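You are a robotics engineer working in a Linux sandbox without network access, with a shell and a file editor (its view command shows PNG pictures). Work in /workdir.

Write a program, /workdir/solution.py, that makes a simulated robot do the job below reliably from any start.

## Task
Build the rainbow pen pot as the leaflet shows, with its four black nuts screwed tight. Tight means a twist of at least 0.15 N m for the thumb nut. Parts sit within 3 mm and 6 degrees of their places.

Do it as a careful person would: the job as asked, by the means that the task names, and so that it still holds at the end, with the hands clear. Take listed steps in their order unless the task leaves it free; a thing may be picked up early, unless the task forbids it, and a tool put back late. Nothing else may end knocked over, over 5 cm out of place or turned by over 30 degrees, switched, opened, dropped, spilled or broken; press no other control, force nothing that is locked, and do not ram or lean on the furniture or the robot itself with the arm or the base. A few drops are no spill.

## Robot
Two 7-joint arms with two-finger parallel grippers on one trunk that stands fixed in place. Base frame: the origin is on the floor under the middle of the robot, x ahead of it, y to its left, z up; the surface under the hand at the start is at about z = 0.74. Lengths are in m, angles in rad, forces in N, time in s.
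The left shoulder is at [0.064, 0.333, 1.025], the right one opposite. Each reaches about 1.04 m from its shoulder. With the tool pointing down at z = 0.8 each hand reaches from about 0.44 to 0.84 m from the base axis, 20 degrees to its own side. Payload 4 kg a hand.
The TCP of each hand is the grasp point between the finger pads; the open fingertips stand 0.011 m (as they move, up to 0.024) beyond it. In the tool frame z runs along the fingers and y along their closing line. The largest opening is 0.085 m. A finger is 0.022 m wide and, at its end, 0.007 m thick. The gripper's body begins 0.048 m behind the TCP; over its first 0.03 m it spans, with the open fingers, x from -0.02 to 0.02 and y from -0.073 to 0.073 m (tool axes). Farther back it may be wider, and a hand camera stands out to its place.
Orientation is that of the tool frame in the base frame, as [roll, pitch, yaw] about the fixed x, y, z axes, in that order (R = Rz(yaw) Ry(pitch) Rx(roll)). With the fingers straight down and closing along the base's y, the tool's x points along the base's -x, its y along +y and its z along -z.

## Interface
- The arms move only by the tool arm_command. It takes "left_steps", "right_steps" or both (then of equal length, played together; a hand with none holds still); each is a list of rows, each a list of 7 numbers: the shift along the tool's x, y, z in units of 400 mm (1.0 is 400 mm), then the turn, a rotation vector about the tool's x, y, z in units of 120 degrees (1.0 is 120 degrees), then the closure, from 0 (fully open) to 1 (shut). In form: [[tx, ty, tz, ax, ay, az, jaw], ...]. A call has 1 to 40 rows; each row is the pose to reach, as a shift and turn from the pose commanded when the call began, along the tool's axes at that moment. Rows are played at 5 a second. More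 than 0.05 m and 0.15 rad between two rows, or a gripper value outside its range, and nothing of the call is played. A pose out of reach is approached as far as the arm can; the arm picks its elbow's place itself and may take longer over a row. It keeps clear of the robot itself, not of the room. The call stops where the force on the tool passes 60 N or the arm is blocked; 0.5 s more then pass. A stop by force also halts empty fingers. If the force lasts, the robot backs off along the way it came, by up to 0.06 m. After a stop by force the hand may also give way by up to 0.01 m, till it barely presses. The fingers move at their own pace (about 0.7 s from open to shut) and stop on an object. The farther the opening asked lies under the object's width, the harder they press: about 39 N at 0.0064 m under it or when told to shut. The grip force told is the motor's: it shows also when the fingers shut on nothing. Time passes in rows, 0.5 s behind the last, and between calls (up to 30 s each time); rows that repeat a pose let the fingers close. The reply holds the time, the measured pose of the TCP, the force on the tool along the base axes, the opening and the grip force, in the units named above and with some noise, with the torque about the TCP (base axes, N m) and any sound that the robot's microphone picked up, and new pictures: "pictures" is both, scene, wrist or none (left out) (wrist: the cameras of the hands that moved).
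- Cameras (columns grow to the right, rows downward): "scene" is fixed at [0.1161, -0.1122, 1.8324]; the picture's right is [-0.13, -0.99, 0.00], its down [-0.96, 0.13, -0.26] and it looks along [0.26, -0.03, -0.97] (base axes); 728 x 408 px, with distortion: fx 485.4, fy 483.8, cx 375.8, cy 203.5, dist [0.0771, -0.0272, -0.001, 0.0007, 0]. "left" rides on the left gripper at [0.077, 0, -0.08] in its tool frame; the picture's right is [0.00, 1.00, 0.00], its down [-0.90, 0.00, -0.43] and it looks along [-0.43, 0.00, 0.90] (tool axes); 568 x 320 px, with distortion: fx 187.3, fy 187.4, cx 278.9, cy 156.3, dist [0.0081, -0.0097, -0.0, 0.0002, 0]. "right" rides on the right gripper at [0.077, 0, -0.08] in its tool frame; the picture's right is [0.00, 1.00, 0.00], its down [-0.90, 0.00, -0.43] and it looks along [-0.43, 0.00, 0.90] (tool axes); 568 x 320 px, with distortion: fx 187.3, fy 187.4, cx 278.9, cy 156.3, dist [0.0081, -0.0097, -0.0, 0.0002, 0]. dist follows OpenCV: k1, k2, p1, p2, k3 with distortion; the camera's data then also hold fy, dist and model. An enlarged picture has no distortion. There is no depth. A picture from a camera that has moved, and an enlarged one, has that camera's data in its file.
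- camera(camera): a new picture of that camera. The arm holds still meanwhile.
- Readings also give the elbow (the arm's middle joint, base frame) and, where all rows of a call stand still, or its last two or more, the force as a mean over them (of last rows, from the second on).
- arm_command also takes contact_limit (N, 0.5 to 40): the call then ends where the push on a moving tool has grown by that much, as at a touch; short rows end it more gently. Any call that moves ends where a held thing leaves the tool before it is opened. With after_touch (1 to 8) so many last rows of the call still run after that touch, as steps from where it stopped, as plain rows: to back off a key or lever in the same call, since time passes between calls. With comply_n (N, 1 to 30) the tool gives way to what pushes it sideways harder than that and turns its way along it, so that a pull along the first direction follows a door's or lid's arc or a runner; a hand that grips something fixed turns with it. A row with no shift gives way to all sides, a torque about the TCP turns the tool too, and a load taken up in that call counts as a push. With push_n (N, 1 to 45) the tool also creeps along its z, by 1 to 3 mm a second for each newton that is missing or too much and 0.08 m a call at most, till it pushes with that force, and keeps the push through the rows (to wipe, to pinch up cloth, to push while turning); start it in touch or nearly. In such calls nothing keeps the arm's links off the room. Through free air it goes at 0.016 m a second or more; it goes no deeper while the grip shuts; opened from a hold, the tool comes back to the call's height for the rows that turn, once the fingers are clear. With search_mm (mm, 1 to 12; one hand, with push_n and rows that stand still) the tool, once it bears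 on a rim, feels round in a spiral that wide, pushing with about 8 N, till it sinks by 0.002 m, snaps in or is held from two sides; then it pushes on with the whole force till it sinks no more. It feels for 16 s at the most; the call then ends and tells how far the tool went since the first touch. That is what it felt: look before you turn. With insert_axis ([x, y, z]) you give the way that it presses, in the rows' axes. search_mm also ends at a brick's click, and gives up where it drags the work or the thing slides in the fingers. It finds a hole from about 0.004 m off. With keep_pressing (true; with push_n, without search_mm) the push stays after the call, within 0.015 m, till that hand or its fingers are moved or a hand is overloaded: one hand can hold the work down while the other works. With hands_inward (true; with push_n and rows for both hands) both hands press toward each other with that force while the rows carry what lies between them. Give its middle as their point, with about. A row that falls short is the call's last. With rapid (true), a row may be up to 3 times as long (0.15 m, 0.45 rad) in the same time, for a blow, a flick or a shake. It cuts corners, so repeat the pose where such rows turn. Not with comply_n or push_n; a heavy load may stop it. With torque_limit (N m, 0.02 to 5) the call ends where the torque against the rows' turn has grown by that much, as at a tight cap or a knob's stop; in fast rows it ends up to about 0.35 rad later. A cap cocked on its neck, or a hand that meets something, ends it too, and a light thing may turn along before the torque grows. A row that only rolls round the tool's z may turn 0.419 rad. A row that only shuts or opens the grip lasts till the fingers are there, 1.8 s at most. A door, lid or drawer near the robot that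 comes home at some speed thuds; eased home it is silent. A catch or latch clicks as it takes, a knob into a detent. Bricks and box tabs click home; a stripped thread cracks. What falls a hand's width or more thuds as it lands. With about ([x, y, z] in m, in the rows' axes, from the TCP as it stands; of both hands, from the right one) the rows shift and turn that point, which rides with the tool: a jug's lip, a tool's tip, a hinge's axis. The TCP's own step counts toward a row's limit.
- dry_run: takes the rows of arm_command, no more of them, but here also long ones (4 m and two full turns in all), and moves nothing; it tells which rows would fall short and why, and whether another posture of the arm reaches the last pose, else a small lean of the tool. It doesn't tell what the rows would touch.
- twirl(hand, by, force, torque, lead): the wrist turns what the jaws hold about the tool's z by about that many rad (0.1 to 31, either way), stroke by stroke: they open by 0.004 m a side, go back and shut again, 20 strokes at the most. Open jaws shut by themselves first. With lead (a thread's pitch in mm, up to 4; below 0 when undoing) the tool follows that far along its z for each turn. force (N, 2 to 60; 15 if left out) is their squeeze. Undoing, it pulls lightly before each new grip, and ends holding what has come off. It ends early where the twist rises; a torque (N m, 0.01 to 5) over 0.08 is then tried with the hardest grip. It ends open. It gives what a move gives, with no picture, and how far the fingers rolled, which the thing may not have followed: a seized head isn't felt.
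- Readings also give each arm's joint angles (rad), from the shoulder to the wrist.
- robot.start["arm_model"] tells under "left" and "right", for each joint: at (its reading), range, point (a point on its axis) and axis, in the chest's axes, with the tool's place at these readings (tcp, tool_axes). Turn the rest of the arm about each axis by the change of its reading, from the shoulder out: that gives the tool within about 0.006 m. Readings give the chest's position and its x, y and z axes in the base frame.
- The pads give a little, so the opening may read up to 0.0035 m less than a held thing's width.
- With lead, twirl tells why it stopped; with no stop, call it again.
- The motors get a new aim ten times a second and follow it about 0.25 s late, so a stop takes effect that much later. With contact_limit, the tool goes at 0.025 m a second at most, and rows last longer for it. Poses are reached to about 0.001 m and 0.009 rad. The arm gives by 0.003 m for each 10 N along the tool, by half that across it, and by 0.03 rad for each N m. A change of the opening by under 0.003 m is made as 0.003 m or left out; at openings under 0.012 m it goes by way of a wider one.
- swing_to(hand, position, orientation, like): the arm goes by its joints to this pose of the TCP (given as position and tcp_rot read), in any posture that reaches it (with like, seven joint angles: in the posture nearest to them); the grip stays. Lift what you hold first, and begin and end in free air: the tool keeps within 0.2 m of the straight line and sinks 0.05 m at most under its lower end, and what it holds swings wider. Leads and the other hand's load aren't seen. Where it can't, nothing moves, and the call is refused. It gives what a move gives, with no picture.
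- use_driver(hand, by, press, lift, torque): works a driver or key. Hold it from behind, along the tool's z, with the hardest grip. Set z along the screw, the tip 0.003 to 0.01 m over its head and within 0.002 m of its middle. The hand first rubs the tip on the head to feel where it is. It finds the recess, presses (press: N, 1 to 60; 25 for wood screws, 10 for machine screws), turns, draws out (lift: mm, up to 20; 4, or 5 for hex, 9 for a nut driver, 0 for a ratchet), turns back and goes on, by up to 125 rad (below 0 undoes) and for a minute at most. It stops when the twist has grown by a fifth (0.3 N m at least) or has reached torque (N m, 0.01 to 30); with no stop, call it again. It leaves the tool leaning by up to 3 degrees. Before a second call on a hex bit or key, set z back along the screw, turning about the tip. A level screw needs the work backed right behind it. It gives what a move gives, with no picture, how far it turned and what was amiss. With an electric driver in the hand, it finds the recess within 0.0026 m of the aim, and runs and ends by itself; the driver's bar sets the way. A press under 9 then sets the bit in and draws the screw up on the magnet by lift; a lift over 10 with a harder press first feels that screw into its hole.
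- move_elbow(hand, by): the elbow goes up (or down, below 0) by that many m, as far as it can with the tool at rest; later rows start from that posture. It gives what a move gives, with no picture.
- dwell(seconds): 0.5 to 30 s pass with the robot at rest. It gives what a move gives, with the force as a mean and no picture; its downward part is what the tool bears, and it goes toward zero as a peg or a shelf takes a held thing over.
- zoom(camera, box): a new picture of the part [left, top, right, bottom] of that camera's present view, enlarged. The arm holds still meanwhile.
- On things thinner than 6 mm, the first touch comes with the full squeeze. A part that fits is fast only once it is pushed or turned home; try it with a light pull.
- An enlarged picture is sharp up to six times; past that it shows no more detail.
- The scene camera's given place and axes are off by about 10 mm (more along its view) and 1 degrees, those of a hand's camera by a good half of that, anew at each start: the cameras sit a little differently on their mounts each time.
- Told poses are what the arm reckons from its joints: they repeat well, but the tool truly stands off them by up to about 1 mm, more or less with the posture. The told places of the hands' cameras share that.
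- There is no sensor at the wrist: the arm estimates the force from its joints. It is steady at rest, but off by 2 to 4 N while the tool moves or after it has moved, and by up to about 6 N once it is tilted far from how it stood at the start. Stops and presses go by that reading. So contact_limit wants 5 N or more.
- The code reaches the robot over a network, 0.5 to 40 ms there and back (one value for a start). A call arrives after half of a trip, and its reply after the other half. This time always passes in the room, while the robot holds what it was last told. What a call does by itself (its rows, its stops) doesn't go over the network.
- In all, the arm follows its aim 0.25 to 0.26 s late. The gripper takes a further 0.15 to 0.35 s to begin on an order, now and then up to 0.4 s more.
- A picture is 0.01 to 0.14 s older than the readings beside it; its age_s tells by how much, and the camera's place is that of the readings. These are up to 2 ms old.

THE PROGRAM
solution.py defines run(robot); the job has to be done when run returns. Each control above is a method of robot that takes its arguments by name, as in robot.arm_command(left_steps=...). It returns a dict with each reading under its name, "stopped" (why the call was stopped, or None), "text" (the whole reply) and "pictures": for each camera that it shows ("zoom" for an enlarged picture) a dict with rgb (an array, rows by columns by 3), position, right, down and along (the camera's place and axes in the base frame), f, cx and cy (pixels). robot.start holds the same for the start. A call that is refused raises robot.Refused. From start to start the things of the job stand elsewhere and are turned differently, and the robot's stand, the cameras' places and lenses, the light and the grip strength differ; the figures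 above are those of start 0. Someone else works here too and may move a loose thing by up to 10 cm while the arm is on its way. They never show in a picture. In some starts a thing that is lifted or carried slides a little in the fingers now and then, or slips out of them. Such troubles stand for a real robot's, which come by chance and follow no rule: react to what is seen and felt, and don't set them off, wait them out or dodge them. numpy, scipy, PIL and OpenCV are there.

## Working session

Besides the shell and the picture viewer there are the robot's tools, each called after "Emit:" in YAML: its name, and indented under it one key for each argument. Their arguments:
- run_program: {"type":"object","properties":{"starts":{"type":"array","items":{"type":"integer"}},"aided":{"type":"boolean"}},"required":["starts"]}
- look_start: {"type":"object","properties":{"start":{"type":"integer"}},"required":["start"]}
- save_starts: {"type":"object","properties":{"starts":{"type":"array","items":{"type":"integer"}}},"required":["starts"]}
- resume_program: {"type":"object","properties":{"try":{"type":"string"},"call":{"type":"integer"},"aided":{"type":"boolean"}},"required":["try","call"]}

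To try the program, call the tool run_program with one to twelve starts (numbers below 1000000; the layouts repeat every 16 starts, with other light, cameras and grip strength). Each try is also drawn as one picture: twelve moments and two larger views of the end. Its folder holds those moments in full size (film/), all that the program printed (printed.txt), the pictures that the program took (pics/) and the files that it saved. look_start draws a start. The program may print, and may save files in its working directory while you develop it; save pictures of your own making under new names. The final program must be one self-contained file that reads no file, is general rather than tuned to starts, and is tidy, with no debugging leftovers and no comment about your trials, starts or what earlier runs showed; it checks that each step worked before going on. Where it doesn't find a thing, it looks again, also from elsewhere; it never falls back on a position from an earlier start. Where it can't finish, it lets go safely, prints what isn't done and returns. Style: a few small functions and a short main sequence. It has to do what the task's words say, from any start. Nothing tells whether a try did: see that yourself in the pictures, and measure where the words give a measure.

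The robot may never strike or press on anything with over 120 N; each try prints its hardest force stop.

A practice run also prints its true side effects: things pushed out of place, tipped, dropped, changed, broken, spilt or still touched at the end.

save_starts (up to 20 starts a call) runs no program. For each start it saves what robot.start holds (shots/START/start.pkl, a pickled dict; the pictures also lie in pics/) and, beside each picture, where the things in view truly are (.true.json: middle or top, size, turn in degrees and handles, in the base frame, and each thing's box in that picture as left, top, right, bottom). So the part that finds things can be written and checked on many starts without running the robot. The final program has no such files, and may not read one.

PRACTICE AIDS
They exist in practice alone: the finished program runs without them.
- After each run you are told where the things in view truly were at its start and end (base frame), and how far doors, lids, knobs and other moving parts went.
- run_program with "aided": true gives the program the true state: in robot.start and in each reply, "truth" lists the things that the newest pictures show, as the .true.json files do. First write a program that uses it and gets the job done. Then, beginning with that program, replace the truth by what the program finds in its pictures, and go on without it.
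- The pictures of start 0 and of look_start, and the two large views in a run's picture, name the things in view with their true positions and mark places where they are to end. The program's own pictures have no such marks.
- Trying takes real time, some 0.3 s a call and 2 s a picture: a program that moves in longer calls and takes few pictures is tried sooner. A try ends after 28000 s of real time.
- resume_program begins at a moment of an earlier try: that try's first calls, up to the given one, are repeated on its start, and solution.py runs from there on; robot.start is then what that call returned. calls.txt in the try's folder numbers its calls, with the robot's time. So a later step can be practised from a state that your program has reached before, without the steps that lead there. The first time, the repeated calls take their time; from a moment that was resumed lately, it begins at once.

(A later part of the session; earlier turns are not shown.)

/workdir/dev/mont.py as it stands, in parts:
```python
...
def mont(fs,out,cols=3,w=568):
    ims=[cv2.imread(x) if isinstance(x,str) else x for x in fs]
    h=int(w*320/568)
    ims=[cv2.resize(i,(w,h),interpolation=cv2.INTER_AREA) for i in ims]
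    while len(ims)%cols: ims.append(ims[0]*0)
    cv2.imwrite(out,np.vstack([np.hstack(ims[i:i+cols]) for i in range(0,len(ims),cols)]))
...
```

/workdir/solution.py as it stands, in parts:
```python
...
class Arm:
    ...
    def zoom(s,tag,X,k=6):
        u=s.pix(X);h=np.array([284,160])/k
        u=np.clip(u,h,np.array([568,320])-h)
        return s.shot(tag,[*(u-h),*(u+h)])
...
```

```bash
cd /workdir; cat dev/fit0.py; cat dev/mont.py; cat dev/e6.py; cat dev/e5.py
```

```text
import numpy as np,cv2,pickle
from scipy.spatial.transform import Rotation as Rot
from scipy.ndimage import map_coordinates,gaussian_filter1d
from scipy.optimize import least_squares
def proj(pic,X,off):
    R=np.array([pic['right'],pic['down'],pic['along']]).T
    u,_,vt=np.linalg.svd(R);R=u@vt
    c=((X-pic['position'])@R-off[:3])@Rot.from_rotvec(off[3:]).as_matrix()
    x=c[:,:2]/c[:,2:]
    if 'dist' in pic:
        k1,k2,p1,p2,_=pic['dist'];r2=(x**2).sum(1,keepdims=True);a,b=x.T
        x=x*(1+k1*r2+k2*r2**2)+np.c_[2*p1*a*b+p2*(r2[:,0]+2*a*a),p1*(r2[:,0]+2*b*b)+2*p2*a*b]
    return x*[pic['f'],pic.get('fy',pic['f'])]+[pic['cx'],pic['cy']]
def slab(l,w,r,prof,n=24):
    a=(np.arange(n)+.5)*2*np.pi/n;d=np.c_[np.cos(a),np.sin(a)]
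    return np.vstack([np.c_[np.sign(d)*[l/2-r,w/2-r]+d*(r-i),np.full(n,z)] for i,z in prof])
def place(P,x,y,z,yaw): return P@Rot.from_euler('z',yaw).as_matrix().T+[x,y,z]
def outline(pic,X,off,gap=4):
    u=proj(pic,X,off);h=cv2.convexHull(u.astype('f4'),returnPoints=False)[:,0];j=np.roll(h,-1)
    d=u[j]-u[h];L=np.hypot(*d.T);c=np.r_[0,np.cumsum(L)];s=np.arange(gap/2,c[-1],gap);k=np.searchsorted(c,s)-1
    t=(s-c[k])/L[k];n=np.c_[d[k,1],-d[k,0]]/L[k,None]
    return h[k],j[k],t[:,None],n
def edges(pic,u,n,rng,chroma=True):
    s=np.arange(-rng-3,rng+3.01,.25);P=u[:,None]+s[None,:,None]*n[:,None]
    im=pic['rgb'].astype(float)
    v=np.stack([map_coordinates(im[...,c],[P[...,1],P[...,0]],order=1,mode='nearest') for c in range(3)],-1)
    g=np.linalg.norm(gaussian_filter1d(v,3,axis=1,order=1),axis=2)
    if chroma:
        c=v/(v.sum(2,keepdims=True)+20);g=g*np.linalg.norm(gaussian_filter1d(c,5,axis=1,order=1),axis=2)
    g=g[:,12:-12];s=s[12:-12];k=np.clip(g.argmax(1),1,len(s)-2);i=np.arange(len(k));a,b,c=g[i,k-1],g[i,k],g[i,k+1]
    d=np.clip((a-c)/(2*np.minimum(a-2*b+c,-1e-9)),-.5,.5)*.25
    return u+(s[k]+d)[:,None]*n,g.max(1)
def solve(items,x0,free,ranges,chroma=True,prior=None):
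    # items: (pic, f(x)->points), x[:6] camera offset
    x=np.array(x0,float)
    for rng in ranges:
        obs=[]
        for pic,f in items:
            X=f(x);a,b,t,n=outline(pic,X,x[:6]);u=proj(pic,X[a]*(1-t)+X[b]*t,x[:6]);e,g=edges(pic,u,n,rng,chroma);obs.append((pic,f,a,b,t,n,e))
        def res(d):
            y=x.copy();y[free]+=d*1e-3;o=[]
            for pic,f,a,b,t,n,e in obs:
                X=f(y);o.append(((proj(pic,X[a]*(1-t)+X[b]*t,y[:6])-e)*n).sum(1))
            return np.concatenate(o+[d*1e-2])
        r=least_squares(res,np.zeros(len(free)),loss='cauchy',f_scale=max(.5,rng/8),diff_step=None);x[free]+=r.x*1e-3
    return x,np.median(abs(r.fun))
def draw(pic,pieces,off,k=2):
    im=cv2.resize(pic['rgb'][:,:,::-1].copy(),None,fx=k,fy=k,interpolation=cv2.INTER_CUBIC)
    for X in pieces:
        u=(proj(pic,X,off)+.5)*k-.5;cv2.polylines(im,[(cv2.convexHull(u.astype('f4'))*16).astype(int)],True,(0,255,0),1,cv2.LINE_AA,4)
    return im
import cv2,glob,numpy as np,sys
def mont(fs,out,cols=3,w=568):
    ims=[cv2.imread(x) if isinstance(x,str) else x for x in fs]
    h=int(w*320/568)
    ims=[cv2.resize(i,(w,h),interpolation=cv2.INTER_AREA) for i in ims]
    while len(ims)%cols: ims.append(ims[0]*0)
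    cv2.imwrite(out,np.vstack([np.hstack(ims[i:i+cols]) for i in range(0,len(ims),cols)]))
if __name__=='__main__':
    fs=[]
    for a in sys.argv[3:]: fs+=sorted(glob.glob(a))
    print(len(fs));mont(fs,'v/z.png',int(sys.argv[1]),int(sys.argv[2]))
def turn(A,ang,rate,dz=0,lead=0.001,**kw):
    n=int(np.ceil(abs(ang)/rate))
    rows=[[0,0,(dz+lead*ang*k/n/6.283)/0.4,0,0,ang*k/n/rad(120),A.jaw] for k in range(1,n+1)]
    R0=A.R.copy();q0=A.q[6]
    r=A.read(A.robot.arm_command(**{A.name+'_steps':rows},**kw))
    if r['stopped']: A.sync()
    else:
        A.cp=A.cp+A.cR[:,2]*(dz+lead*ang/6.283);A.cR=A.cR@Rot.from_rotvec([0,0,ang]).as_matrix()
    print('t',r['time'],'dq7 %.3f'%(A.q[6]-q0),'q3 %.2f'%A.q[2],'p',np.round(A.p*1e3,1),'lag',np.round(Rot.from_matrix(A.cR@A.R.T).as_rotvec()*1e3).astype(int),'F',A.F,'M',A.M,(r['stopped'] or '')[:90])
    return r

def run(robot):
    L,Rr=Arm(robot,'left'),Arm(robot,'right')
    L.jaw=1.0;L.verbose=False
    P=np.array([0.3865,-0.1549,0.8779]);y=1.2
    L.go(P,down(y));L.go(jaw=0.58,hold=2)
    total=0
    turn(L,-2.9,0.3,lead=0)
    for k in range(11):
        z=P[2]-total/6.283*0.001
        L.go(np.r_[P[:2],z],down(y+2.9));L.go(jaw=1.0,hold=1)
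        L.go(np.r_[P[:2],z-(0.003 if k<7 else 0.012)],hold=1);print('stroke',k,total,L.F,L.M,L.p)
        if k<8: r=turn(L,4.0,0.25)
        else:
            for j in range(20):
                r=turn(L,0.2,0.1)
                if 'sound' in r['text'] or 'crack' in r['text']: print(r['text'][-200:])
        total+=4
        L.go(np.r_[P[:2],z-0.0006]);L.go(jaw=0.58,hold=1)
        turn(L,-4.0,0.41,lead=0)
    Rr.zoom('side',P-[0,0,0.012],6)
    L.go(L.p+[0,0,0.06]);L.shot('after')
    dump()
def turn(A,ang,rate,dz=0,lead=0.001,**kw):
    n=int(np.ceil(abs(ang)/rate))
    rows=[[0,0,(dz+lead*ang*k/n/6.283)/0.4,0,0,ang*k/n/rad(120),A.jaw] for k in range(1,n+1)]
    R0=A.R.copy();q0=A.q[6]
    r=A.read(A.robot.arm_command(**{A.name+'_steps':rows},**kw))
    if r['stopped']: A.sync()
    else:
        A.cp=A.cp+A.cR[:,2]*(dz+lead*ang/6.283);A.cR=A.cR@Rot.from_rotvec([0,0,ang]).as_matrix()
    print('t',r['time'],'dq7 %.3f'%(A.q[6]-q0),'q3 %.2f'%A.q[2],'p',np.round(A.p*1e3,1),'lag',np.round(Rot.from_matrix(A.cR@A.R.T).as_rotvec()*1e3).astype(int),'F',A.F,'M',A.M,(r['stopped'] or '')[:90])
    return r
def run(robot):
    L,Rr=Arm(robot,'left'),Arm(robot,'right')
    L.jaw=1.0;L.verbose=False
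    P=np.array([0.3865,-0.1549,0.8779]);y=1.2
    L.go(P,down(y));L.go(jaw=0.58,hold=2)
    total=0
    turn(L,-2.9,0.41,lead=0)
    for k in range(8):
        z=P[2]-total/6.283*0.001
        L.go(np.r_[P[:2],z],down(y+2.9));L.go(jaw=1.0,hold=1)
        L.go(np.r_[P[:2],z-(0.002 if k==0 else 0.007)],hold=1);print('stroke',k,L.F,L.M,L.p)
        r=turn(L,4.0,0.4 if k<5 else 0.12,torque_limit=0.2)
        if r['stopped']: break
        total+=4
        L.go(np.r_[P[:2],z-0.0006]);L.go(jaw=0.58,hold=1)
        turn(L,-4.0,0.41,lead=0)
    Rr.zoom('side',P-[0,0,0.012],6)
    L.go(np.r_[P[:2],z-0.007],hold=1);print(L.F,L.M)
    for k in range(14): turn(L,0.04,0.1)
    L.go(np.r_[P[:2],z]);L.go(jaw=0.5,hold=2)
    L.go(L.p+[0,0,0.06]);L.shot('after')
    dump()
```

View /workdir/start0/pics/000_scene.png

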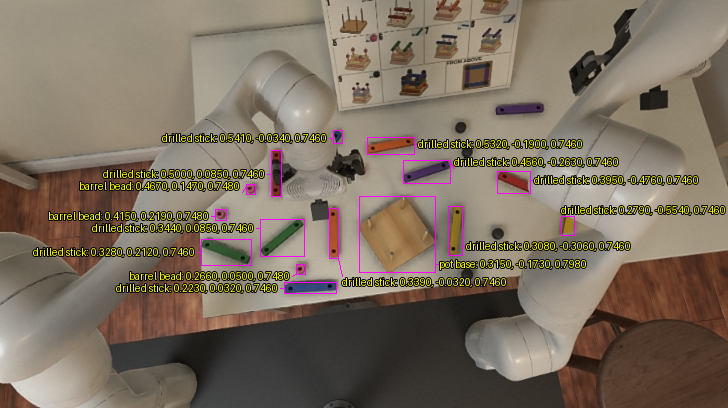

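```bash
cd /workdir; ls runs/00*/ runs/004_start15/pics runs/002_start15/pics runs/003_start15/pics | head -150; ls v; python3 -c "
import pickle
d=pickle.load(open('shots/0/start.pkl','rb'))
print(d.keys()); print(d['text'][:3000]); print(d['arm_model']); print({k:(v if k!='rgb' else v.shape) for k,v in d['pictures']['left'].items()})"
```

```text
runs/002_start15/:
calls.txt
film
film.png
pics
printed.txt
solution.py

runs/002_start15/pics:
000_left.json
000_left.png
000_right.json
000_right.png
000_scene.json
000_scene.png
001_zoom.json
001_zoom.png
002_zoom.json
002_zoom.png
003_zoom.json
003_zoom.png
004_zoom.json
004_zoom.png
005_zoom.json
005_zoom.png
006_zoom.json
006_zoom.png

runs/003_start15/:
calls.txt
film
film.png
log.pkl
pics
printed.txt
solution.py
x_01_base.png
x_02_post.png
x_03_post.png
x_04_stick.png
x_05_stickz.png
x_06_bead.png

runs/003_start15/pics:
000_left.json
000_left.png
000_right.json
000_right.png
000_scene.json
000_scene.png
004_left.json
004_left.png
005_zoom.json
005_zoom.png
006_zoom.json
006_zoom.png
010_left.json
010_left.png
011_zoom.json
011_zoom.png
014_zoom.json
014_zoom.png

runs/004_start15/:
calls.txt
film
film.png
log.pkl
pics
printed.txt
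solution.py
x_01_stick.png
x_02_stick.png
x_03_stick.png
x_04_stick.png
x_05_stick.png
x_06_stick.png
x_07_stick.png
x_08_stick.png
x_09_bead.png
x_10_bead.png
x_11_base.png
x_12_tip.png
x_13_tip.png
x_14_tip.png
x_15_tip.png
x_16_base.png
x_17_tip.png
x_18_tip.png
x_19_tip.png
x_20_tip.png
x_21_base.png
x_22_tip.png
x_23_tip.png
x_24_tip.png
x_25_tip.png
x_26_right.png

runs/004_start15/pics:
000_left.json
000_left.png
000_right.json
000_right.png
000_scene.json
000_scene.png
020_zoom.json
020_zoom.png
023_zoom.json
023_zoom.png
025_zoom.json
025_zoom.png
027_zoom.json
027_zoom.png
030_zoom.json
030_zoom.png
032_zoom.json
032_zoom.png
034_zoom.json
034_zoom.png
037_zoom.json
037_zoom.png
041_zoom.json
041_zoom.png
043_zoom.json
043_zoom.png
047_zoom.json
047_zoom.png
048_zoom.json
048_zoom.png
049_zoom.json
049_zoom.png
050_zoom.json
050_zoom.png
051_zoom.json
051_zoom.png
053_zoom.json
053_zoom.png
054_zoom.json
054_zoom.png
055_zoom.json
055_zoom.png
056_zoom.json
056_zoom.png
057_zoom.json
057_zoom.png
060_zoom.json
060_zoom.png
061_zoom.json
061_zoom.png
062_zoom.json
s0.png
s1.png
s2.png
s3.png
z.png
dict_keys(['stopped', 'text', 'time', 'left_position', 'left_tcp_rot', 'left_ft_force', 'left_moment', 'left_grip_width', 'left_grasp_force', 'left_joint angles', 'left_elbow', 'right_position', 'right_tcp_rot', 'right_ft_force', 'right_moment', 'right_grip_width', 'right_grasp_force', 'right_joint angles', 'right_elbow', 'chest position', 'chest axes', 'pictures', 'arm_model'])
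time: 0.0
left_position: [0.3733, -0.0421, 1.0292]
left_tcp_rot: [-3.141, 0.0, 3.142]
left_ft_force: [0.0, 0.0, 0.0]
left_moment: [0.0, 0.0, 0.0]
left_grip_width: 0.0851
left_grasp_force: 0.0
left_joint angles: [0.92, 0.438, 0.082, 1.347, -0.037, 1.358, 2.304]
left_elbow: [0.173, 0.1911, 1.4051]
right_position: [0.4528, -0.5269, 1.0945]
right_tcp_rot: [-3.14, 0.0, 3.141]
right_ft_force: [0.0, 0.0, 0.0]
right_moment: [0.0, 0.0, 0.0]
right_grip_width: 0.0851
right_grasp_force: 0.0
right_joint angles: [0.117, 0.37, 0.883, 1.361, -0.283, 1.539, -2.402]
right_elbow: [0.2159, -0.3192, 1.4151]
chest position: [0.0002, 0.0, 1.0248]
chest axes: [[1.0, -0.0002, 0.0], [0.0002, 1.0, 0.0], [0.0, 0.0, 1.0]]
{'left': {'at': [0.91979, 0.43895, 0.08221, 1.34687, -0.0363, 1.35752, 2.30453], 'range': [[-3.05433, 3.05433], [-2.19911, 2.19911], [-3.05433, 3.05433], [0.03491, 2.53073], [-3.05433, 3.05433], [-2.04204, 2.04204], [-3.05433, 3.05433]], 'point': [[0.06, 0.33, -0.1284], [0.0643, 0.3333, 0.0], [0.1235, 0.266, 0.1904], [0.1729, 0.1907, 0.3807], [0.3045, 0.0351, 0.3362], [0.3737, -0.042, 0.3138], [0.3734, -0.0421, 0.1463]], 'axis': [[0.0, 0.0, -1.0], [0.7954, 0.6061, 0.0], [0.2576, -0.338, 0.9052], [0.7476, 0.6632, 0.0349], [0.654, -0.7262, -0.212], [0.743, 0.6693, -0.0005], [-0.0006, -0.0001, -1.0]], 'slides': [False, False, False, False, False, False, False], 'tcp': [0.3733, -0.0421, 0.0043], 'tool_axes': [[-1.0, 0.0005, 0.0006], [0.0005, 1.0, -0.0001], [-0.0006, -0.0001, -1.0]]}, 'right': {'at': [0.11729, 0.36914, 0.88279, 1.36171, -0.28239, 1.53903, -2.40157], 'range': [[-3.05433, 3.05433], [-2.19911, 2.19911], [-3.05433, 3.05433], [0.03491, 2.53073], [-3.05433, 3.05433], [-2.04204, 2.04204], [-3.05433, 3.05433]], 'point': [[0.06, -0.33, -0.1284], [0.0606, -0.3353, 0.0], [0.1368,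 -0.3328, 0.1962], [0.2163, -0.3194, 0.3906], [0.3742, -0.4553, 0.3825], [0.4525, -0.5265, 0.3792], [0.4527, -0.5266, 0.2118]], 'axis': [[0.0, 0.0, 1.0], [-0.117, 0.9931, 0.0], [-0.3584, -0.0422, -0.9326], [0.6412, 0.715, -0.2788], [-0.7382, 0.6739, 0.0307], [0.6742, 0.7385, -0.0002], [-0.0007, 0.0009, 1.0]], 'slides': [False, False, False, False, False, False, False], 'tcp': [0.4528, -0.5267, 0.0697], 'tool_axes': [[-1.0, -0.0001, -0.0007], [-0.0001, 1.0, -0.0009], [0.0007, -0.0009, -1.0]]}}
{'position': array([ 0.296 , -0.0413,  1.1082]), 'right': array([-1.1e-03,  1.0e+00, -1.0e-04]), 'down': array([0.903 , 0.001 , 0.4296]), 'along': array([ 4.296e-01,  4.000e-04, -9.030e-01]), 'f': 187.3, 'cx': 278.9, 'cy': 156.3, 'fy': 187.4, 'dist': array([ 0.0081, -0.0097, -0.    ,  0.0002,  0.    ]), 'model': 'radial', 'age_s': 0.094, 'rgb': (320, 568, 3)}
```

View /workdir/start0/pics/000_left.png

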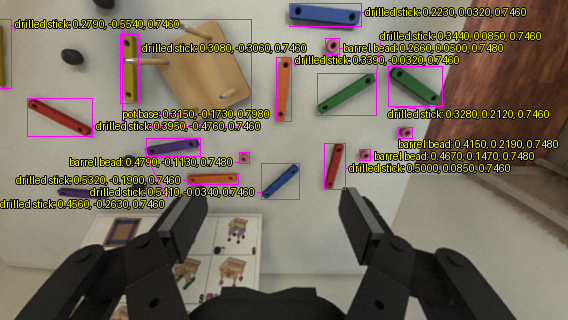

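View /workdir/start0/pics/000_right.png

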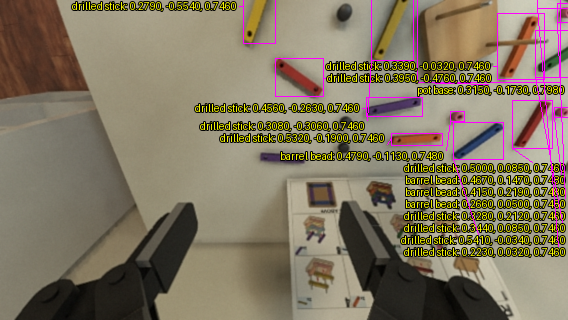

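```bash
cd /workdir; cat > dev/base1.py <<'EOF'
import numpy as np, pickle, cv2, time
from scipy.spatial.transform import Rotation as Rot
LOG=[]
def wrap(a,p=2*np.pi): return (a+p/2)%p-p/2
def tool(h,lean=(0,0)): return (Rot.from_rotvec([lean[1],-lean[0],0])*Rot.from_euler('z',h)).as_matrix()@np.diag([1.,-1,-1])
class Arm:
    def __init__(s,robot,name):
        s.robot=robot;s.name=name;s.side=1 if name=='left' else -1;s.read(robot.start);s.jaw=0.0 if s.width>0.08 else 1.0
        s.sh=np.array([.064,.333*s.side]);s.cp,s.cR=s.p.copy(),s.R.copy();s.lean=np.zeros(2)
        g=s.az(s.p)-s.side*s.q[6];s.h=g+wrap(np.arctan2(s.R[1,0],s.R[0,0])-g)
    def az(s,p): return np.arctan2(p[1]-s.sh[1],p[0]-s.sh[0])
    def read(s,r):
        n=s.name;s.r=r
        s.p=np.array(r[n+'_position']);s.R=Rot.from_euler('xyz',r[n+'_tcp_rot']).as_matrix()
        s.width=r[n+'_grip_width'];s.q=np.array(r[n+'_joint angles']);s.F=np.array(r[n+'_ft_force']);s.M=np.array(r[n+'_moment'])
        return r
    def go(s,p=None,h=None,lean=None,jaw=None,step=.04,hold=1,**kw):
        p=s.cp if p is None else np.array(p,float);h=s.h if h is None else h;lean=s.lean if lean is None else np.array(lean,float)
        if jaw is not None:s.jaw=jaw
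        n=int(max(1,np.ceil(np.linalg.norm(p-s.cp)/step),np.ceil((abs(h-s.h)+np.linalg.norm(lean-s.lean))/.14)))
        path=[(s.cp+(p-s.cp)*t,tool(s.h+(h-s.h)*t,s.lean+(lean-s.lean)*t)) for t in np.arange(1,n+1)/n]
        path+=path[-1:]*hold
        for i in range(0,len(path),20):
            part=path[i:i+20]
            rows=[[float(x) for x in [*s.cR.T@(q-s.cp)/.4,*Rot.from_matrix(s.cR.T@R).as_rotvec()/np.radians(120),s.jaw]] for q,R in part]
            r=s.read(s.robot.arm_command(**{s.name+'_steps':rows},**kw));s.cp,s.cR=part[-1]
            if r['stopped']: s.cp,s.cR=s.p.copy(),s.R.copy();break
        s.h,s.lean=h,lean
        print(s.name[0],'t',r['time'],'to',np.round(p,3),'h %.2f'%h,'e',np.round((s.p-p)*1e3,1),np.round(Rot.from_matrix(s.R@s.cR.T).as_rotvec()*1e3).astype(int),'w',s.width,'F',s.F,'q',np.round(s.q,2),r['stopped'] or '')
        return r
    def shot(s,tag,box=None,cam=None):
        cam=cam or s.name
        r=s.robot.zoom(camera=cam,box=[float(b) for b in box]) if box is not None else s.robot.camera(camera=cam)
        pic=r['pictures']['zoom' if box is not None else cam]
        LOG.append(dict(tag=tag,pic=pic,p=s.p.copy(),R=s.R.copy(),q=s.q.copy(),hand=s.name,truth=r.get('truth'),width=s.width))
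        return pic
def dump(): pickle.dump(LOG,open('log.pkl','wb'))
EOF
cat > dev/e7.py <<'EOF'
def run(robot):
    t0=time.time()
    L,R=Arm(robot,'left'),Arm(robot,'right')
    def park(A): A.go([.33,.62*A.side,1.08],A.az([.33,.62*A.side]),(0,0))
    park(R)
    for A,st in ((L,[(.42,-.06),(.38,.16)]),(R,[(.38,-.46),(.42,-.12)])):
        turns=[-1.6,0,1.6]
        if A.h>A.az(A.p): turns=turns[::-1]
        for x,y in st:
            for t in turns:
                A.go([x,y,1.03],A.az([x,y])+t,(0,0));A.shot('survey')
            turns=turns[::-1]
        for dy in (0,.1):
            A.go([.38,y+dy,1.03],0,(.9,0));A.shot('ahead')
        park(A)
    print('wall',t0,time.time())
    dump()
EOF
cat dev/base1.py dev/e7.py > solution.py
```

```text
(no output)
```

Emit:
run_program:
  starts: [1,7,12,3]
  aided: true

```text
start 1: the program ran to its end; ended at 58 s after 36 calls; force stops 0; side effects: none; picture: runs/010_start1/film.png
truly, at the start (base frame, m): pot base middle [0.54, -0.242, 0.798], turned -7.0 degrees; drilled stick middle [0.319, -0.285, 0.746], turned -110.0 degrees; drilled stick middle [0.689, -0.122, 0.746], turned -99.0 degrees; drilled stick middle [0.521, -0.542, 0.746], turned 96.0 degrees; drilled stick middle [0.727, 0.062, 0.746], turned -13.0 degrees; drilled stick middle [0.408, -0.332, 0.746], turned -84.0 degrees; drilled stick middle [0.38, -0.52, 0.746], turned -179.0 degrees; barrel bead middle [0.398, -0.066, 0.748], turned 66.0 degrees; barrel bead middle [0.641, -0.109, 0.748], turned -41.0 degrees; barrel bead middle [0.616, -0.061, 0.748], turned -17.0 degrees; barrel bead middle [0.362, 0.024, 0.748], turned 105.0 degrees; drilled stick middle [0.394, -0.173, 0.746], turned -74.0 degrees; drilled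 stick middle [0.526, 0.146, 0.746], turned 165.0 degrees; drilled stick middle [0.507, -0.112, 0.746], turned -34.0 degrees; drilled stick middle [0.522, 0.013, 0.746], turned 12.0 degrees; drilled stick middle [0.566, -0.38, 0.746], turned 0.0 degrees
truly, at the end (base frame, m): pot base middle [0.54, -0.242, 0.798], turned -7.0 degrees; drilled stick middle [0.319, -0.285, 0.746], turned -110.0 degrees; drilled stick middle [0.689, -0.122, 0.746], turned -99.0 degrees; drilled stick middle [0.521, -0.542, 0.746], turned 96.0 degrees; drilled stick middle [0.727, 0.062, 0.746], turned -13.0 degrees; drilled stick middle [0.408, -0.332, 0.746], turned -84.0 degrees; drilled stick middle [0.38, -0.52, 0.746], turned -179.0 degrees; barrel bead middle [0.398, -0.066, 0.748], turned 66.0 degrees; barrel bead middle [0.641, -0.109, 0.748], turned -41.0 degrees; barrel bead middle [0.616, -0.061, 0.748], turned -17.0 degrees; barrel bead middle [0.362, 0.024, 0.748], turned 105.0 degrees; drilled stick middle [0.394, -0.173, 0.746], turned -74.0 degrees; drilled stick middle [0.526, 0.146, 0.746], turned 165.0 degrees; drilled stick middle [0.507, -0.112, 0.746], turned -34.0 degrees; drilled stick middle [0.522, 0.013, 0.746], turned 12.0 degrees; drilled stick middle [0.566, -0.38, 0.746], turned 0.0 degrees
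  1.16 -0.05  1.44  1.65] 
l t 9.2 to [ 0.42 -0.06  1.03] h -0.83 e [-0.6  0.5  0. ] [ 0  3 -3] w 0.0851 F [ 1.6 -1.1 -1.3] q [ 1.08  0.57  0.47  1.18 -0.25  1.45  0.2 ] 
l t 12.4 to [ 0.42 -0.06  1.03] h 0.77 e [0.5 0.6 0.1] [-5  0 -1] w 0.0851 F [ 0.2 -1.2 -1.2] q [ 1.24  0.62  0.82  1.19 -0.45  1.5  -1.26] 
l t 14.3 to [0.38 0.16 1.03] h 1.10 e [-0.7  0.7 -0.4] [-6 -1  4] w 0.0851 F [ 0.9 -1.3 -1.6] q [ 1.37  0.22  1.09  1.78 -0.21  1.27 -1.32] 
l t 17.5 to [0.38 0.16 1.03] h -0.50 e [ 0.   0.6 -0.1] [-1  1 -2] w 0.0851 F [ 0.7 -1.4  0. ] q [ 1.14  0.18  0.79  1.76 -0.13  1.25  0.18] 
l t 20.6 to [0.38 0.16 1.03] h -2.10 e [ 0.1 -0.1  0.5] [-3 -5  1] w 0.0851 F [ 1.  -0.2 -1.3] q [ 0.98  0.16  0.58  1.76 -0.09  1.24  1.72] 
l t 26.3 to [0.38 0.16 1.03] h 0.00 e [-0.2  0.3  0. ] [-1  1 -1] w 0.0851 F [ 3.1  0.1 -3.8] q [ 0.87 -0.08 -0.25  2.43  1.28  0.8  -2.08] 
l t 27.5 to [0.38 0.26 1.03] h 0.00 e [  0.5 -42.   -0.1] [ 0  0 -2] w 0.0851 F [ 1.4 -1.1 -3.2] q [ 0.49 -0.24 -0.35  2.53  1.31  0.57 -1.92] 
l t 31.0 to [0.33 0.62 1.08] h 0.82 e [  0.2 -42.    0. ] [ 3  0 -1] w 0.0851 F [ 0.1 -1.3 -0.2] q [ 1.32 -0.53  1.5   1.63  0.53  1.55 -0.66] 
r t 33.5 to [ 0.38 -0.46  1.03] h -1.98 e [ 0.2  0.3 -0.4] [-1  2  1] w 0.0851 F [-0.5  0.8  0.9] q [ 0.23  0.12  0.7   1.81 -0.08  1.24 -1.48] 
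r t 36.7 to [ 0.38 -0.46  1.03] h -0.38 e [0.  0.  0.1] [-1  0  0] w 0.0851 F [-1.6  0.7 -1.4] q [ 0.07  0.11  0.52  1.8  -0.06  1.24  0.08] 
r t 39.9 to [ 0.38 -0.46  1.03] h 1.22 e [-0.1  0.3  0.1] [ 2 -1  2] w 0.0851 F [ 0.5  0.1 -1.4] q [ 0.    0.11  0.44  1.8  -0.05  1.24  1.68] 
r t 42.4 to [ 0.42 -0.12  1.03] h 2.14 e [-0.3  0.9  0. ] [-1  1  1] w 0.0851 F [-1.4  0.2  0.1] q [ 0.54  0.28  0.02  1.58 -0.    1.28  1.62] 
r t 45.5 to [ 0.42 -0.12  1.03] h 0.54 e [ 0.   0.5 -0.2] [ 0 -3 -3] w 0.0851 F [0.  1.5 0.2] q [ 0.72  0.28  0.25  1.59 -0.07  1.28  0.08] 
r t 48.7 to [ 0.42 -0.12  1.03] h -1.06 e [-0.1  0.3 -0.1] [4 4 1] w 0.0851 F [-0.5  1.4  0.1] q [ 0.92  0.3   0.54  1.6  -0.16  1.3  -1.42] 
r t 52.5 to [ 0.38 -0.12  1.03] h 0.00 e [ 0.2 -0.1  0.2] [-2  0 -1] w 0.0851 F [-1.   1.5  0.2] q [ 1.36  0.    0.15  2.36  1.25  0.88 -2.12] 
r t 53.8 to [ 0.38 -0.02  1.03] h 0.00 e [ 0.2  0.6 -0.2] [-2  1 -3] w 0.0851 F [-1.8  1.8  1. ] q [ 1.46  0.22  0.16  2.1   1.14  0.94 -2.08] 
r t 57.8 to [ 0.33 -0.62  1.08] h -0.82 e [-0.6 -0.5  0. ] [ 5  4 -3] w 0.0851 F [-0.5  0.3 -0.3] q [ 1.4  -0.76  1.37  1.54  0.75  1.74 -0.78] 
wall 1798741716.7133207 1798741761.0320404

start 7: the program ran to its end; ended at 62 s after 37 calls; force stops 0; side effects: none; picture: runs/010_start7/film.png
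truly, at the start (base frame, m): pot base middle [0.619, -0.26, 0.798], turned -90.0 degrees; drilled stick middle [0.468, -0.49, 0.746], turned 111.0 degrees; drilled stick middle [0.761, 0.166, 0.746], turned -162.0 degrees; drilled stick middle [0.607, -0.392, 0.746], turned 166.0 degrees; drilled stick middle [0.442, -0.218, 0.746], turned -93.0 degrees; drilled stick middle [0.592, -0.6, 0.746], turned -15.0 degrees; drilled stick middle [0.454, -0.371, 0.746], turned -3.0 degrees; barrel bead middle [0.477, 0.07, 0.748], turned -23.0 degrees; barrel bead middle [0.716, -0.173, 0.748], turned -35.0 degrees; barrel bead middle [0.658, -0.09, 0.748], turned -75.0 degrees; barrel bead middle [0.568, 0.052, 0.748], turned 138.0 degrees; drilled stick middle [0.715, -0.014, 0.746], turned -49.0 degrees; drilled stick middle [0.401, 0.061, 0.746], turned 112.0 degrees; drilled stick middle [0.555, -0.133, 0.746], turned 16.0 degrees; drilled stick middle [0.557, -0.006, 0.746], turned 11.0 degrees; drilled stick middle [0.715, -0.421, 0.746], turned 74.0 degrees
truly, at the end (base frame, m): pot base middle [0.619, -0.26, 0.798], turned -90.0 degrees; drilled stick middle [0.468, -0.49, 0.746], turned 111.0 degrees; drilled stick middle [0.761, 0.166, 0.746], turned -162.0 degrees; drilled stick middle [0.607, -0.392, 0.746], turned 166.0 degrees; drilled stick middle [0.442, -0.218, 0.746], turned -93.0 degrees; drilled stick middle [0.592, -0.6, 0.746], turned -15.0 degrees; drilled stick middle [0.454, -0.371, 0.746], turned -3.0 degrees; barrel bead middle [0.477, 0.07, 0.748], turned -23.0 degrees; barrel bead middle [0.716, -0.173, 0.748], turned -35.0 degrees; barrel bead middle [0.658, -0.09, 0.748], turned -75.0 degrees; barrel bead middle [0.568, 0.052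, 0.748], turned 138.0 degrees; drilled stick middle [0.715, -0.014, 0.746], turned -49.0 degrees; drilled stick middle [0.401, 0.061, 0.746], turned 112.0 degrees; drilled stick middle [0.555, -0.133, 0.746], turned 16.0 degrees; drilled stick middle [0.557, -0.006, 0.746], turned 11.0 degrees; drilled stick middle [0.715, -0.421, 0.746], turned 74.0 degrees
5  1.16  0.13  1.44  1.52] 
l t 9.2 to [ 0.42 -0.06  1.03] h -0.83 e [-0.3 -0.2  0.3] [-2 -1  1] w 0.0852 F [ 1.  -0.5  0.3] q [ 0.89  0.55  0.12  1.17 -0.06  1.43  0.06] 
l t 12.3 to [ 0.42 -0.06  1.03] h 0.77 e [-0.2  0.1  0.4] [-2  1  1] w 0.0852 F [ 2.8 -1.5 -0.9] q [ 1.07  0.56  0.45  1.18 -0.24  1.45 -1.42] 
l t 14.3 to [0.38 0.16 1.03] h 1.10 e [-0.2  0.8 -0.3] [-6 -1  2] w 0.0852 F [ 0.5 -1.8 -1.4] q [ 1.    0.16  0.62  1.76 -0.1   1.25 -1.46] 
l t 17.4 to [0.38 0.16 1.03] h -0.50 e [-0.5  0.  -0.4] [ 0  0 -2] w 0.0852 F [ 1.2  0.2 -1.6] q [ 0.82  0.15  0.39  1.76 -0.06  1.24  0.09] 
l t 20.6 to [0.38 0.16 1.03] h -2.10 e [-0.4 -0.1 -0.5] [-4  4 -1] w 0.0852 F [ 0.7 -0.3 -1.6] q [ 0.69  0.15  0.24  1.75 -0.04  1.25  1.67] 
l t 26.3 to [0.38 0.16 1.03] h 0.00 e [-0.1  0.5 -0.6] [-5  3 -1] w 0.0852 F [-0.1  0.9  0.7] q [ 0.4  -0.09 -0.65  2.42  1.27  0.74 -2.05] 
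l t 27.8 to [0.38 0.26 1.03] h 0.00 e [  0.  -37.3  -0.4] [-3  3 -1] w 0.0852 F [ 1.8 -0.3  1. ] q [ 0.04 -0.31 -0.62  2.53  1.22  0.38 -1.77] 
l t 31.5 to [0.33 0.62 1.08] h 0.82 e [ -0.7 -37.4   0.1] [-1 -4  3] w 0.0852 F [ 0.9 -1.2 -1.1] q [ 1.31 -0.39  1.68  1.63  0.39  1.48 -0.48] 
r t 35.2 to [ 0.38 -0.46  1.03] h 1.22 e [-0.3  0.4  0. ] [-2  3  2] w 0.0852 F [-1.7 -1.9 -2.2] q [-0.54  0.12 -0.17  1.78  0.03  1.24  1.58] 
r t 38.3 to [ 0.38 -0.46  1.03] h -0.38 e [-0.1  0.2 -0.2] [3 3 1] w 0.0852 F [-2.5 -2.5 -1.8] q [-0.41  0.12 -0.02  1.79  0.    1.24  0.01] 
r t 41.5 to [ 0.38 -0.46  1.03] h -1.98 e [-0.2 -0.2  0.2] [-3 -2  1] w 0.0852 F [-0.7 -0.8 -3.9] q [-0.29  0.11  0.12  1.8  -0.01  1.23 -1.58] 
r t 44.0 to [ 0.42 -0.12  1.03] h -1.06 e [-0.2  0.4 -0.1] [-3  0  5] w 0.0852 F [ 0.1 -3.  -1.3] q [ 0.25  0.3  -0.38  1.57  0.12  1.29 -1.7 ] 
r t 47.2 to [ 0.42 -0.12  1.03] h 0.54 e [-0.2  0.2 -0.1] [-3 -4 -3] w 0.0852 F [ 1.  -1.7 -2.7] q [ 0.02  0.36 -0.71  1.57  0.24  1.31 -0.23] 
r t 50.3 to [ 0.42 -0.12  1.03] h 2.14 e [-0.6  0.3 -0.2] [1 2 4] w 0.0852 F [-1.9 -0.5 -2.3] q [-0.2   0.49 -1.11  1.56  0.44  1.37  1.19] 
r t 56.1 to [ 0.38 -0.12  1.03] h 0.00 e [0.  0.1 0.3] [2 1 0] w 0.0852 F [ 0.5  0.2 -1.3] q [ 0.2   0.06 -1.02  2.33  1.28  0.92 -2.13] 
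r t 57.4 to [ 0.38 -0.02  1.03] h 0.00 e [-1.   0.7 -0.9] [ 0  1 -2] w 0.0852 F [ 1.  -2.2 -1.4] q [ 0.55  0.38 -1.    2.08  1.33  1.3  -2.23] 
r t 61.8 to [ 0.33 -0.62  1.08] h -0.82 e [ 0.1 -0.1 -0.2] [-1  1 -1] w 0.0852 F [-1.5 -1.4 -2.4] q [-0.05  0.28  1.04  1.54 -0.24  1.46  0.28] 
wall 1798741715.341152 1798741762.3782594

start 12: the program ran to its end; ended at 64 s after 38 calls; force stops 0; side effects: none; picture: runs/010_start12/film.png
truly, at the start (base frame, m): pot base middle [0.499, -0.231, 0.798], turned -93.0 degrees; drilled stick middle [0.54, -0.349, 0.746], turned -174.0 degrees; drilled stick middle [0.704, 0.121, 0.746], turned -107.0 degrees; drilled stick middle [0.373, -0.388, 0.746], turned -28.0 degrees; drilled stick middle [0.371, -0.12, 0.746], turned -48.0 degrees; drilled stick middle [0.648, -0.587, 0.746], turned -155.0 degrees; drilled stick middle [0.43, -0.578, 0.746], turned 134.0 degrees; barrel bead middle [0.488, 0.071, 0.748], turned -88.0 degrees; barrel bead middle [0.597, 0.113, 0.748], turned 138.0 degrees; barrel bead middle [0.559, -0.069, 0.748], turned 47.0 degrees; barrel bead middle [0.536, 0.125, 0.748], turned -60.0 degrees; drilled stick middle [0.669, -0.29, 0.746], turned 66.0 degrees; drilled stick middle [0.395, 0.076, 0.746], turned -88.0 degrees; drilled stick middle [0.667, -0.063, 0.746], turned -112.0 degrees; drilled stick middle [0.503, 0.006, 0.746], turned 35.0 degrees; drilled stick middle [0.609, -0.481, 0.746], turned -174.0 degrees
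truly, at the end (base frame, m): pot base middle [0.499, -0.231, 0.798], turned -93.0 degrees; drilled stick middle [0.54, -0.349, 0.746], turned -174.0 degrees; drilled stick middle [0.704, 0.121, 0.746], turned -107.0 degrees; drilled stick middle [0.373, -0.388, 0.746], turned -28.0 degrees; drilled stick middle [0.371, -0.12, 0.746], turned -48.0 degrees; drilled stick middle [0.648, -0.587, 0.746], turned -155.0 degrees; drilled stick middle [0.43, -0.578, 0.746], turned 134.0 degrees; barrel bead middle [0.488, 0.071, 0.748], turned -88.0 degrees; barrel bead middle [0.597, 0.113, 0.748], turned 138.0 degrees; barrel bead middle [0.559, -0.069, 0.748], turned 47.0 degrees; barrel bead middle [0.536, 0.125, 0.748], turned -60.0 degrees; drilled stick middle [0.669, -0.29, 0.746], turned 66.0 degrees; drilled stick middle [0.395, 0.076, 0.746], turned -88.0 degrees; drilled stick middle [0.667, -0.063, 0.746], turned -112.0 degrees; drilled stick middle [0.503, 0.006, 0.746], turned 35.0 degrees; drilled stick middle [0.609, -0.481, 0.746], turned -174.0 degrees
 -0.22  1.15  0.12  1.44  1.53] 
l t 12.1 to [ 0.42 -0.06  1.03] h -0.83 e [-0.4  0.6 -0.4] [ 3  0 -1] w 0.0853 F [ 0.9 -0.1 -2. ] q [ 0.9   0.55  0.15  1.17 -0.08  1.43  0.07] 
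l t 15.3 to [ 0.42 -0.06  1.03] h 0.77 e [-0.3  0.6 -0.4] [1 4 3] w 0.0853 F [ 1.3 -0.4 -1.8] q [ 1.09  0.57  0.51  1.18 -0.27  1.46 -1.39] 
l t 17.2 to [0.38 0.16 1.03] h 1.10 e [ 0.   0.8 -0.4] [ 1 -2  4] w 0.0853 F [ 1.2  0.2 -1.7] q [ 1.03  0.16  0.64  1.76 -0.1   1.25 -1.47] 
l t 20.4 to [0.38 0.16 1.03] h -0.50 e [-0.3  0.  -0.1] [4 0 4] w 0.0853 F [-0.2  0.7 -1.7] q [ 0.88  0.16  0.47  1.76 -0.07  1.25  0.1 ] 
l t 23.6 to [0.38 0.16 1.03] h -2.10 e [-0.4  0.3 -0.1] [-1 -6 -2] w 0.0853 F [ 1.7 -0.3 -0.9] q [ 0.7   0.15  0.25  1.76 -0.04  1.24  1.66] 
l t 29.3 to [0.38 0.16 1.03] h 0.00 e [ 0.1 -0.2  0.3] [ 2  0 -1] w 0.0853 F [-1.1 -0.3 -3.3] q [ 0.44 -0.09 -0.63  2.42  1.27  0.76 -2.05] 
l t 30.4 to [0.38 0.26 1.03] h 0.00 e [  0.2 -38.7   0.2] [ 3 -1 -2] w 0.0853 F [-0.2  0.4 -3. ] q [ 0.21 -0.28 -0.53  2.53  1.28  0.47 -1.85] 
l t 34.0 to [0.33 0.62 1.08] h 0.82 e [ -0.7 -39.1   0.5] [-1 -4 -3] w 0.0853 F [ 1.6 -1.4 -0.3] q [ 1.3  -0.43  1.62  1.63  0.43  1.5  -0.53] 
r t 37.8 to [ 0.38 -0.46  1.03] h 1.22 e [ 0.1  0.3 -0.3] [ 2  3 -2] w 0.0853 F [-0.2  2.   0.2] q [-1.32  0.29 -1.18  1.76  0.28  1.28  1.29] 
r t 40.9 to [ 0.38 -0.46  1.03] h -0.38 e [ 0.   0.  -0.3] [ 2  1 -2] w 0.0853 F [-1.1 -1.  -1.1] q [-1.09  0.19 -0.83  1.77  0.14  1.25 -0.16] 
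r t 44.1 to [ 0.38 -0.46  1.03] h -1.98 e [-0.3 -0.4  0.1] [-3 -2 -1] w 0.0853 F [ 1.6 -1.2 -0.8] q [-0.86  0.14 -0.53  1.78  0.08  1.24 -1.68] 
r t 46.6 to [ 0.42 -0.12  1.03] h -1.06 e [-0.4  0.4 -0.4] [-1  6  1] w 0.0853 F [-2.   0.1 -0.7] q [-0.1   0.42 -0.92  1.56  0.34  1.34 -1.92] 
r t 49.8 to [ 0.42 -0.12  1.03] h 0.54 e [-0.5 -0.5 -0.1] [-1  0 -1] w 0.0853 F [ 0.2 -0.2  0.6] q [-0.27  0.61 -1.35  1.56  0.6   1.45 -0.57] 
r t 52.9 to [ 0.42 -0.12  1.03] h 2.14 e [-0.2  0.  -0.1] [0 0 4] w 0.0853 F [ 1.1 -0.8 -0.8] q [-0.26  0.9  -1.73  1.56  0.89  1.71  0.74] 
r t 58.6 to [ 0.38 -0.12  1.03] h 0.00 e [-0.4 -0.5  0.2] [2 1 5] w 0.0853 F [1.1 1.  0.4] q [-0.58 -0.25 -1.51  2.33  1.08  0.54 -1.88] 
r t 60.0 to [ 0.38 -0.02  1.03] h 0.00 e [-0.4  0.5 -0.4] [0 0 0] w 0.0853 F [ 0.5 -0.6  2. ] q [-0.97 -0.43 -1.94  2.08  0.76  0.56 -1.68] 
r t 64.5 to [ 0.33 -0.62  1.08] h -0.82 e [-0.6  0.  -0.1] [ 2  2 -1] w 0.0853 F [ 1.6  2.4 -1. ] q [-1.65  0.8  -1.77  1.49  0.8   1.77 -0.82] 
wall 1798741716.2112567 1798741763.527838

start 3: the program ran to its end; ended at 58 s after 36 calls; force stops 0; side effects: none; picture: runs/010_start3/film.png
truly, at the start (base frame, m): pot base middle [0.388, -0.176, 0.798], turned 89.0 degrees; drilled stick middle [0.293, -0.643, 0.746], turned -3.0 degrees; drilled stick middle [0.423, 0.076, 0.746], turned -110.0 degrees; drilled stick middle [0.505, -0.402, 0.746], turned 21.0 degrees; drilled stick middle [0.293, -0.054, 0.746], turned -1.0 degrees; drilled stick middle [0.354, -0.351, 0.746], turned 43.0 degrees; drilled stick middle [0.36, -0.439, 0.746], turned -174.0 degrees; barrel bead middle [0.338, 0.141, 0.748], turned 174.0 degrees; barrel bead middle [0.285, 0.141, 0.748], turned 17.0 degrees;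 barrel bead middle [0.243, 0.039, 0.748], turned 160.0 degrees; barrel bead middle [0.356, 0.199, 0.748], turned 7.0 degrees; drilled stick middle [0.544, -0.145, 0.746], turned -86.0 degrees; drilled stick middle [0.618, 0.079, 0.746], turned 19.0 degrees; drilled stick middle [0.333, 0.034, 0.746], turned 63.0 degrees; drilled stick middle [0.255, -0.132, 0.746], turned 51.0 degrees; drilled stick middle [0.344, -0.512, 0.746], turned 168.0 degrees
truly, at the end (base frame, m): pot base middle [0.388, -0.176, 0.798], turned 89.0 degrees; drilled stick middle [0.293, -0.643, 0.746], turned -3.0 degrees; drilled stick middle [0.423, 0.076, 0.746], turned -110.0 degrees; drilled stick middle [0.505, -0.402, 0.746], turned 21.0 degrees; drilled stick middle [0.293, -0.054, 0.746], turned -1.0 degrees; drilled stick middle [0.354, -0.351, 0.746], turned 43.0 degrees; drilled stick middle [0.36, -0.439, 0.746], turned -174.0 degrees; barrel bead middle [0.338, 0.141, 0.748], turned 174.0 degrees; barrel bead middle [0.285, 0.141, 0.748], turned 17.0 degrees; barrel bead middle [0.243, 0.039, 0.748], turned 160.0 degrees; barrel bead middle [0.356, 0.199, 0.748], turned 7.0 degrees; drilled stick middle [0.544, -0.145, 0.746], turned -86.0 degrees; drilled stick middle [0.618, 0.079, 0.746], turned 19.0 degrees; drilled stick middle [0.333, 0.034, 0.746], turned 63.0 degrees; drilled stick middle [0.255, -0.132, 0.746], turned 51.0 degrees; drilled stick middle [0.344, -0.512, 0.746], turned 168.0 degrees
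.8] q [ 0.96  0.55  0.25  1.17 -0.13  1.44  1.71] 
l t 9.2 to [ 0.42 -0.06  1.03] h -0.83 e [-0.2 -0.2  0.1] [ 1  2 -1] w 0.0851 F [ 0.2 -0.2 -2.8] q [ 1.15  0.59  0.62  1.18 -0.33  1.48  0.26] 
l t 12.3 to [ 0.42 -0.06  1.03] h 0.77 e [-0.2  0.3  0.1] [3 0 0] w 0.0851 F [ 1.2 -1.1 -3.1] q [ 1.32  0.68  1.    1.19 -0.55  1.55 -1.18] 
l t 14.3 to [0.38 0.16 1.03] h 1.10 e [-0.7  0.2 -0.6] [2 0 1] w 0.0851 F [ 1.   0.4 -2. ] q [ 1.5   0.3   1.31  1.78 -0.3   1.3  -1.22] 
l t 17.4 to [0.38 0.16 1.03] h -0.50 e [ 0.  -0.1 -0.3] [0 2 2] w 0.0851 F [ 0.7 -0.1 -2.5] q [ 1.23  0.19  0.9   1.76 -0.16  1.26  0.21] 
l t 20.6 to [0.38 0.16 1.03] h -2.10 e [0.3 0.6 0.2] [-2 -3  0] w 0.0851 F [-1.6  0.1 -1.7] q [ 1.06  0.16  0.68  1.76 -0.11  1.25  1.75] 
l t 26.2 to [0.38 0.16 1.03] h 0.00 e [-0.1  0.1 -0.2] [-2  1 -3] w 0.0851 F [-0.2  0.  -2.3] q [ 1.14 -0.09  0.    2.44  1.29  0.83 -2.09] 
l t 28.0 to [0.38 0.26 1.03] h 0.00 e [ -0.1 -41.7  -0.3] [-1 -1 -1] w 0.0851 F [ 1.8 -1.6 -2.6] q [ 0.51 -0.24 -0.34  2.53  1.31  0.58 -1.92] 
l t 31.5 to [0.33 0.62 1.08] h 0.82 e [  0.  -41.7   0.6] [0 5 1] w 0.0851 F [ 0.2 -1.2 -3.2] q [ 1.32 -0.53  1.5   1.63  0.53  1.56 -0.66] 
r t 34.1 to [ 0.38 -0.46  1.03] h -1.98 e [ 0.3  0.7 -0.3] [-1  2  1] w 0.0851 F [ 0.5 -1.8  0.5] q [-0.16  0.11  0.26  1.8  -0.03  1.24 -1.56] 
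r t 37.2 to [ 0.38 -0.46  1.03] h -0.38 e [ 0.2  0.3 -0.1] [1 3 2] w 0.0851 F [ 0.2  0.3 -0.1] q [-0.27  0.12  0.14  1.79 -0.02  1.24  0.03] 
r t 40.3 to [ 0.38 -0.46  1.03] h 1.22 e [0.1 0.2 0.1] [ 3 -3 -1] w 0.0851 F [0.6 1.3 1.1] q [-0.38  0.11  0.01  1.79 -0.    1.24  1.61] 
r t 43.0 to [ 0.42 -0.12  1.03] h 2.14 e [ 0.   0.4 -0.1] [-3  0  1] w 0.0851 F [ 0.6 -0.1  0.9] q [ 0.22  0.31 -0.42  1.57  0.13  1.29  1.48] 
r t 46.2 to [ 0.42 -0.12  1.03] h 0.54 e [0.2 0.5 0.2] [ 2  4 -1] w 0.0851 F [-0.3  1.   0.5] q [ 0.42  0.29 -0.14  1.58  0.04  1.28 -0.02] 
r t 49.3 to [ 0.42 -0.12  1.03] h -1.06 e [ 0.1 -0.2 -0.2] [ 1 -1 -2] w 0.0851 F [-0.2 -0.1 -0.2] q [ 0.62  0.28  0.12  1.59 -0.03  1.28 -1.55] 
r t 53.0 to [ 0.38 -0.12  1.03] h 0.00 e [ 0.4 -0.4  0.3] [0 1 0] w 0.0851 F [-0.8 -0.8  0.5] q [ 0.98  0.01 -0.23  2.35  1.25  0.88 -2.11] 
r t 54.5 to [ 0.38 -0.02  1.03] h 0.00 e [ 0.4  0.1 -0.5] [0 1 0] w 0.0851 F [-0.4 -1.2  0.8] q [ 1.07  0.23 -0.3   2.1   1.21  1.04 -2.14] 
r t 58.5 to [ 0.33 -0.62  1.08] h -0.82 e [ 0.6  0.  -0.2] [ 3  2 -2] w 0.0851 F [-0.1 -0.1  1.5] q [ 1.36 -0.5   1.69  1.54  0.5   1.54 -0.5 ] 
wall 1798741716.65747 1798741761.691205
```

```bash
cd /workdir; ls runs; cat runs/009*/printed.txt; grep wall runs/01*/printed.txt
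```

```text
002_start15
003_start15
004_start15
005_start15
006_start15
007_start15
008_start15
010_start1
010_start12
010_start3
010_start7
runs/010_start1/printed.txt:wall 1798741716.7133207 1798741761.0320404
runs/010_start12/printed.txt:wall 1798741716.2112567 1798741763.527838
runs/010_start3/printed.txt:wall 1798741716.65747 1798741761.691205
runs/010_start7/printed.txt:wall 1798741715.341152 1798741762.3782594cat: 'runs/009*/printed.txt': No such file or directory
```

```bash
cd /workdir
python3 -c "
import pickle,sys
sys.path.insert(0,'dev')
from mont import mont
L=pickle.load(open('runs/010_start7/log.pkl','rb'))
mont([l['pic']['rgb'][:,:,::-1] for l in L],'v/z.png',4,480)"
```

```text
(no output)
```

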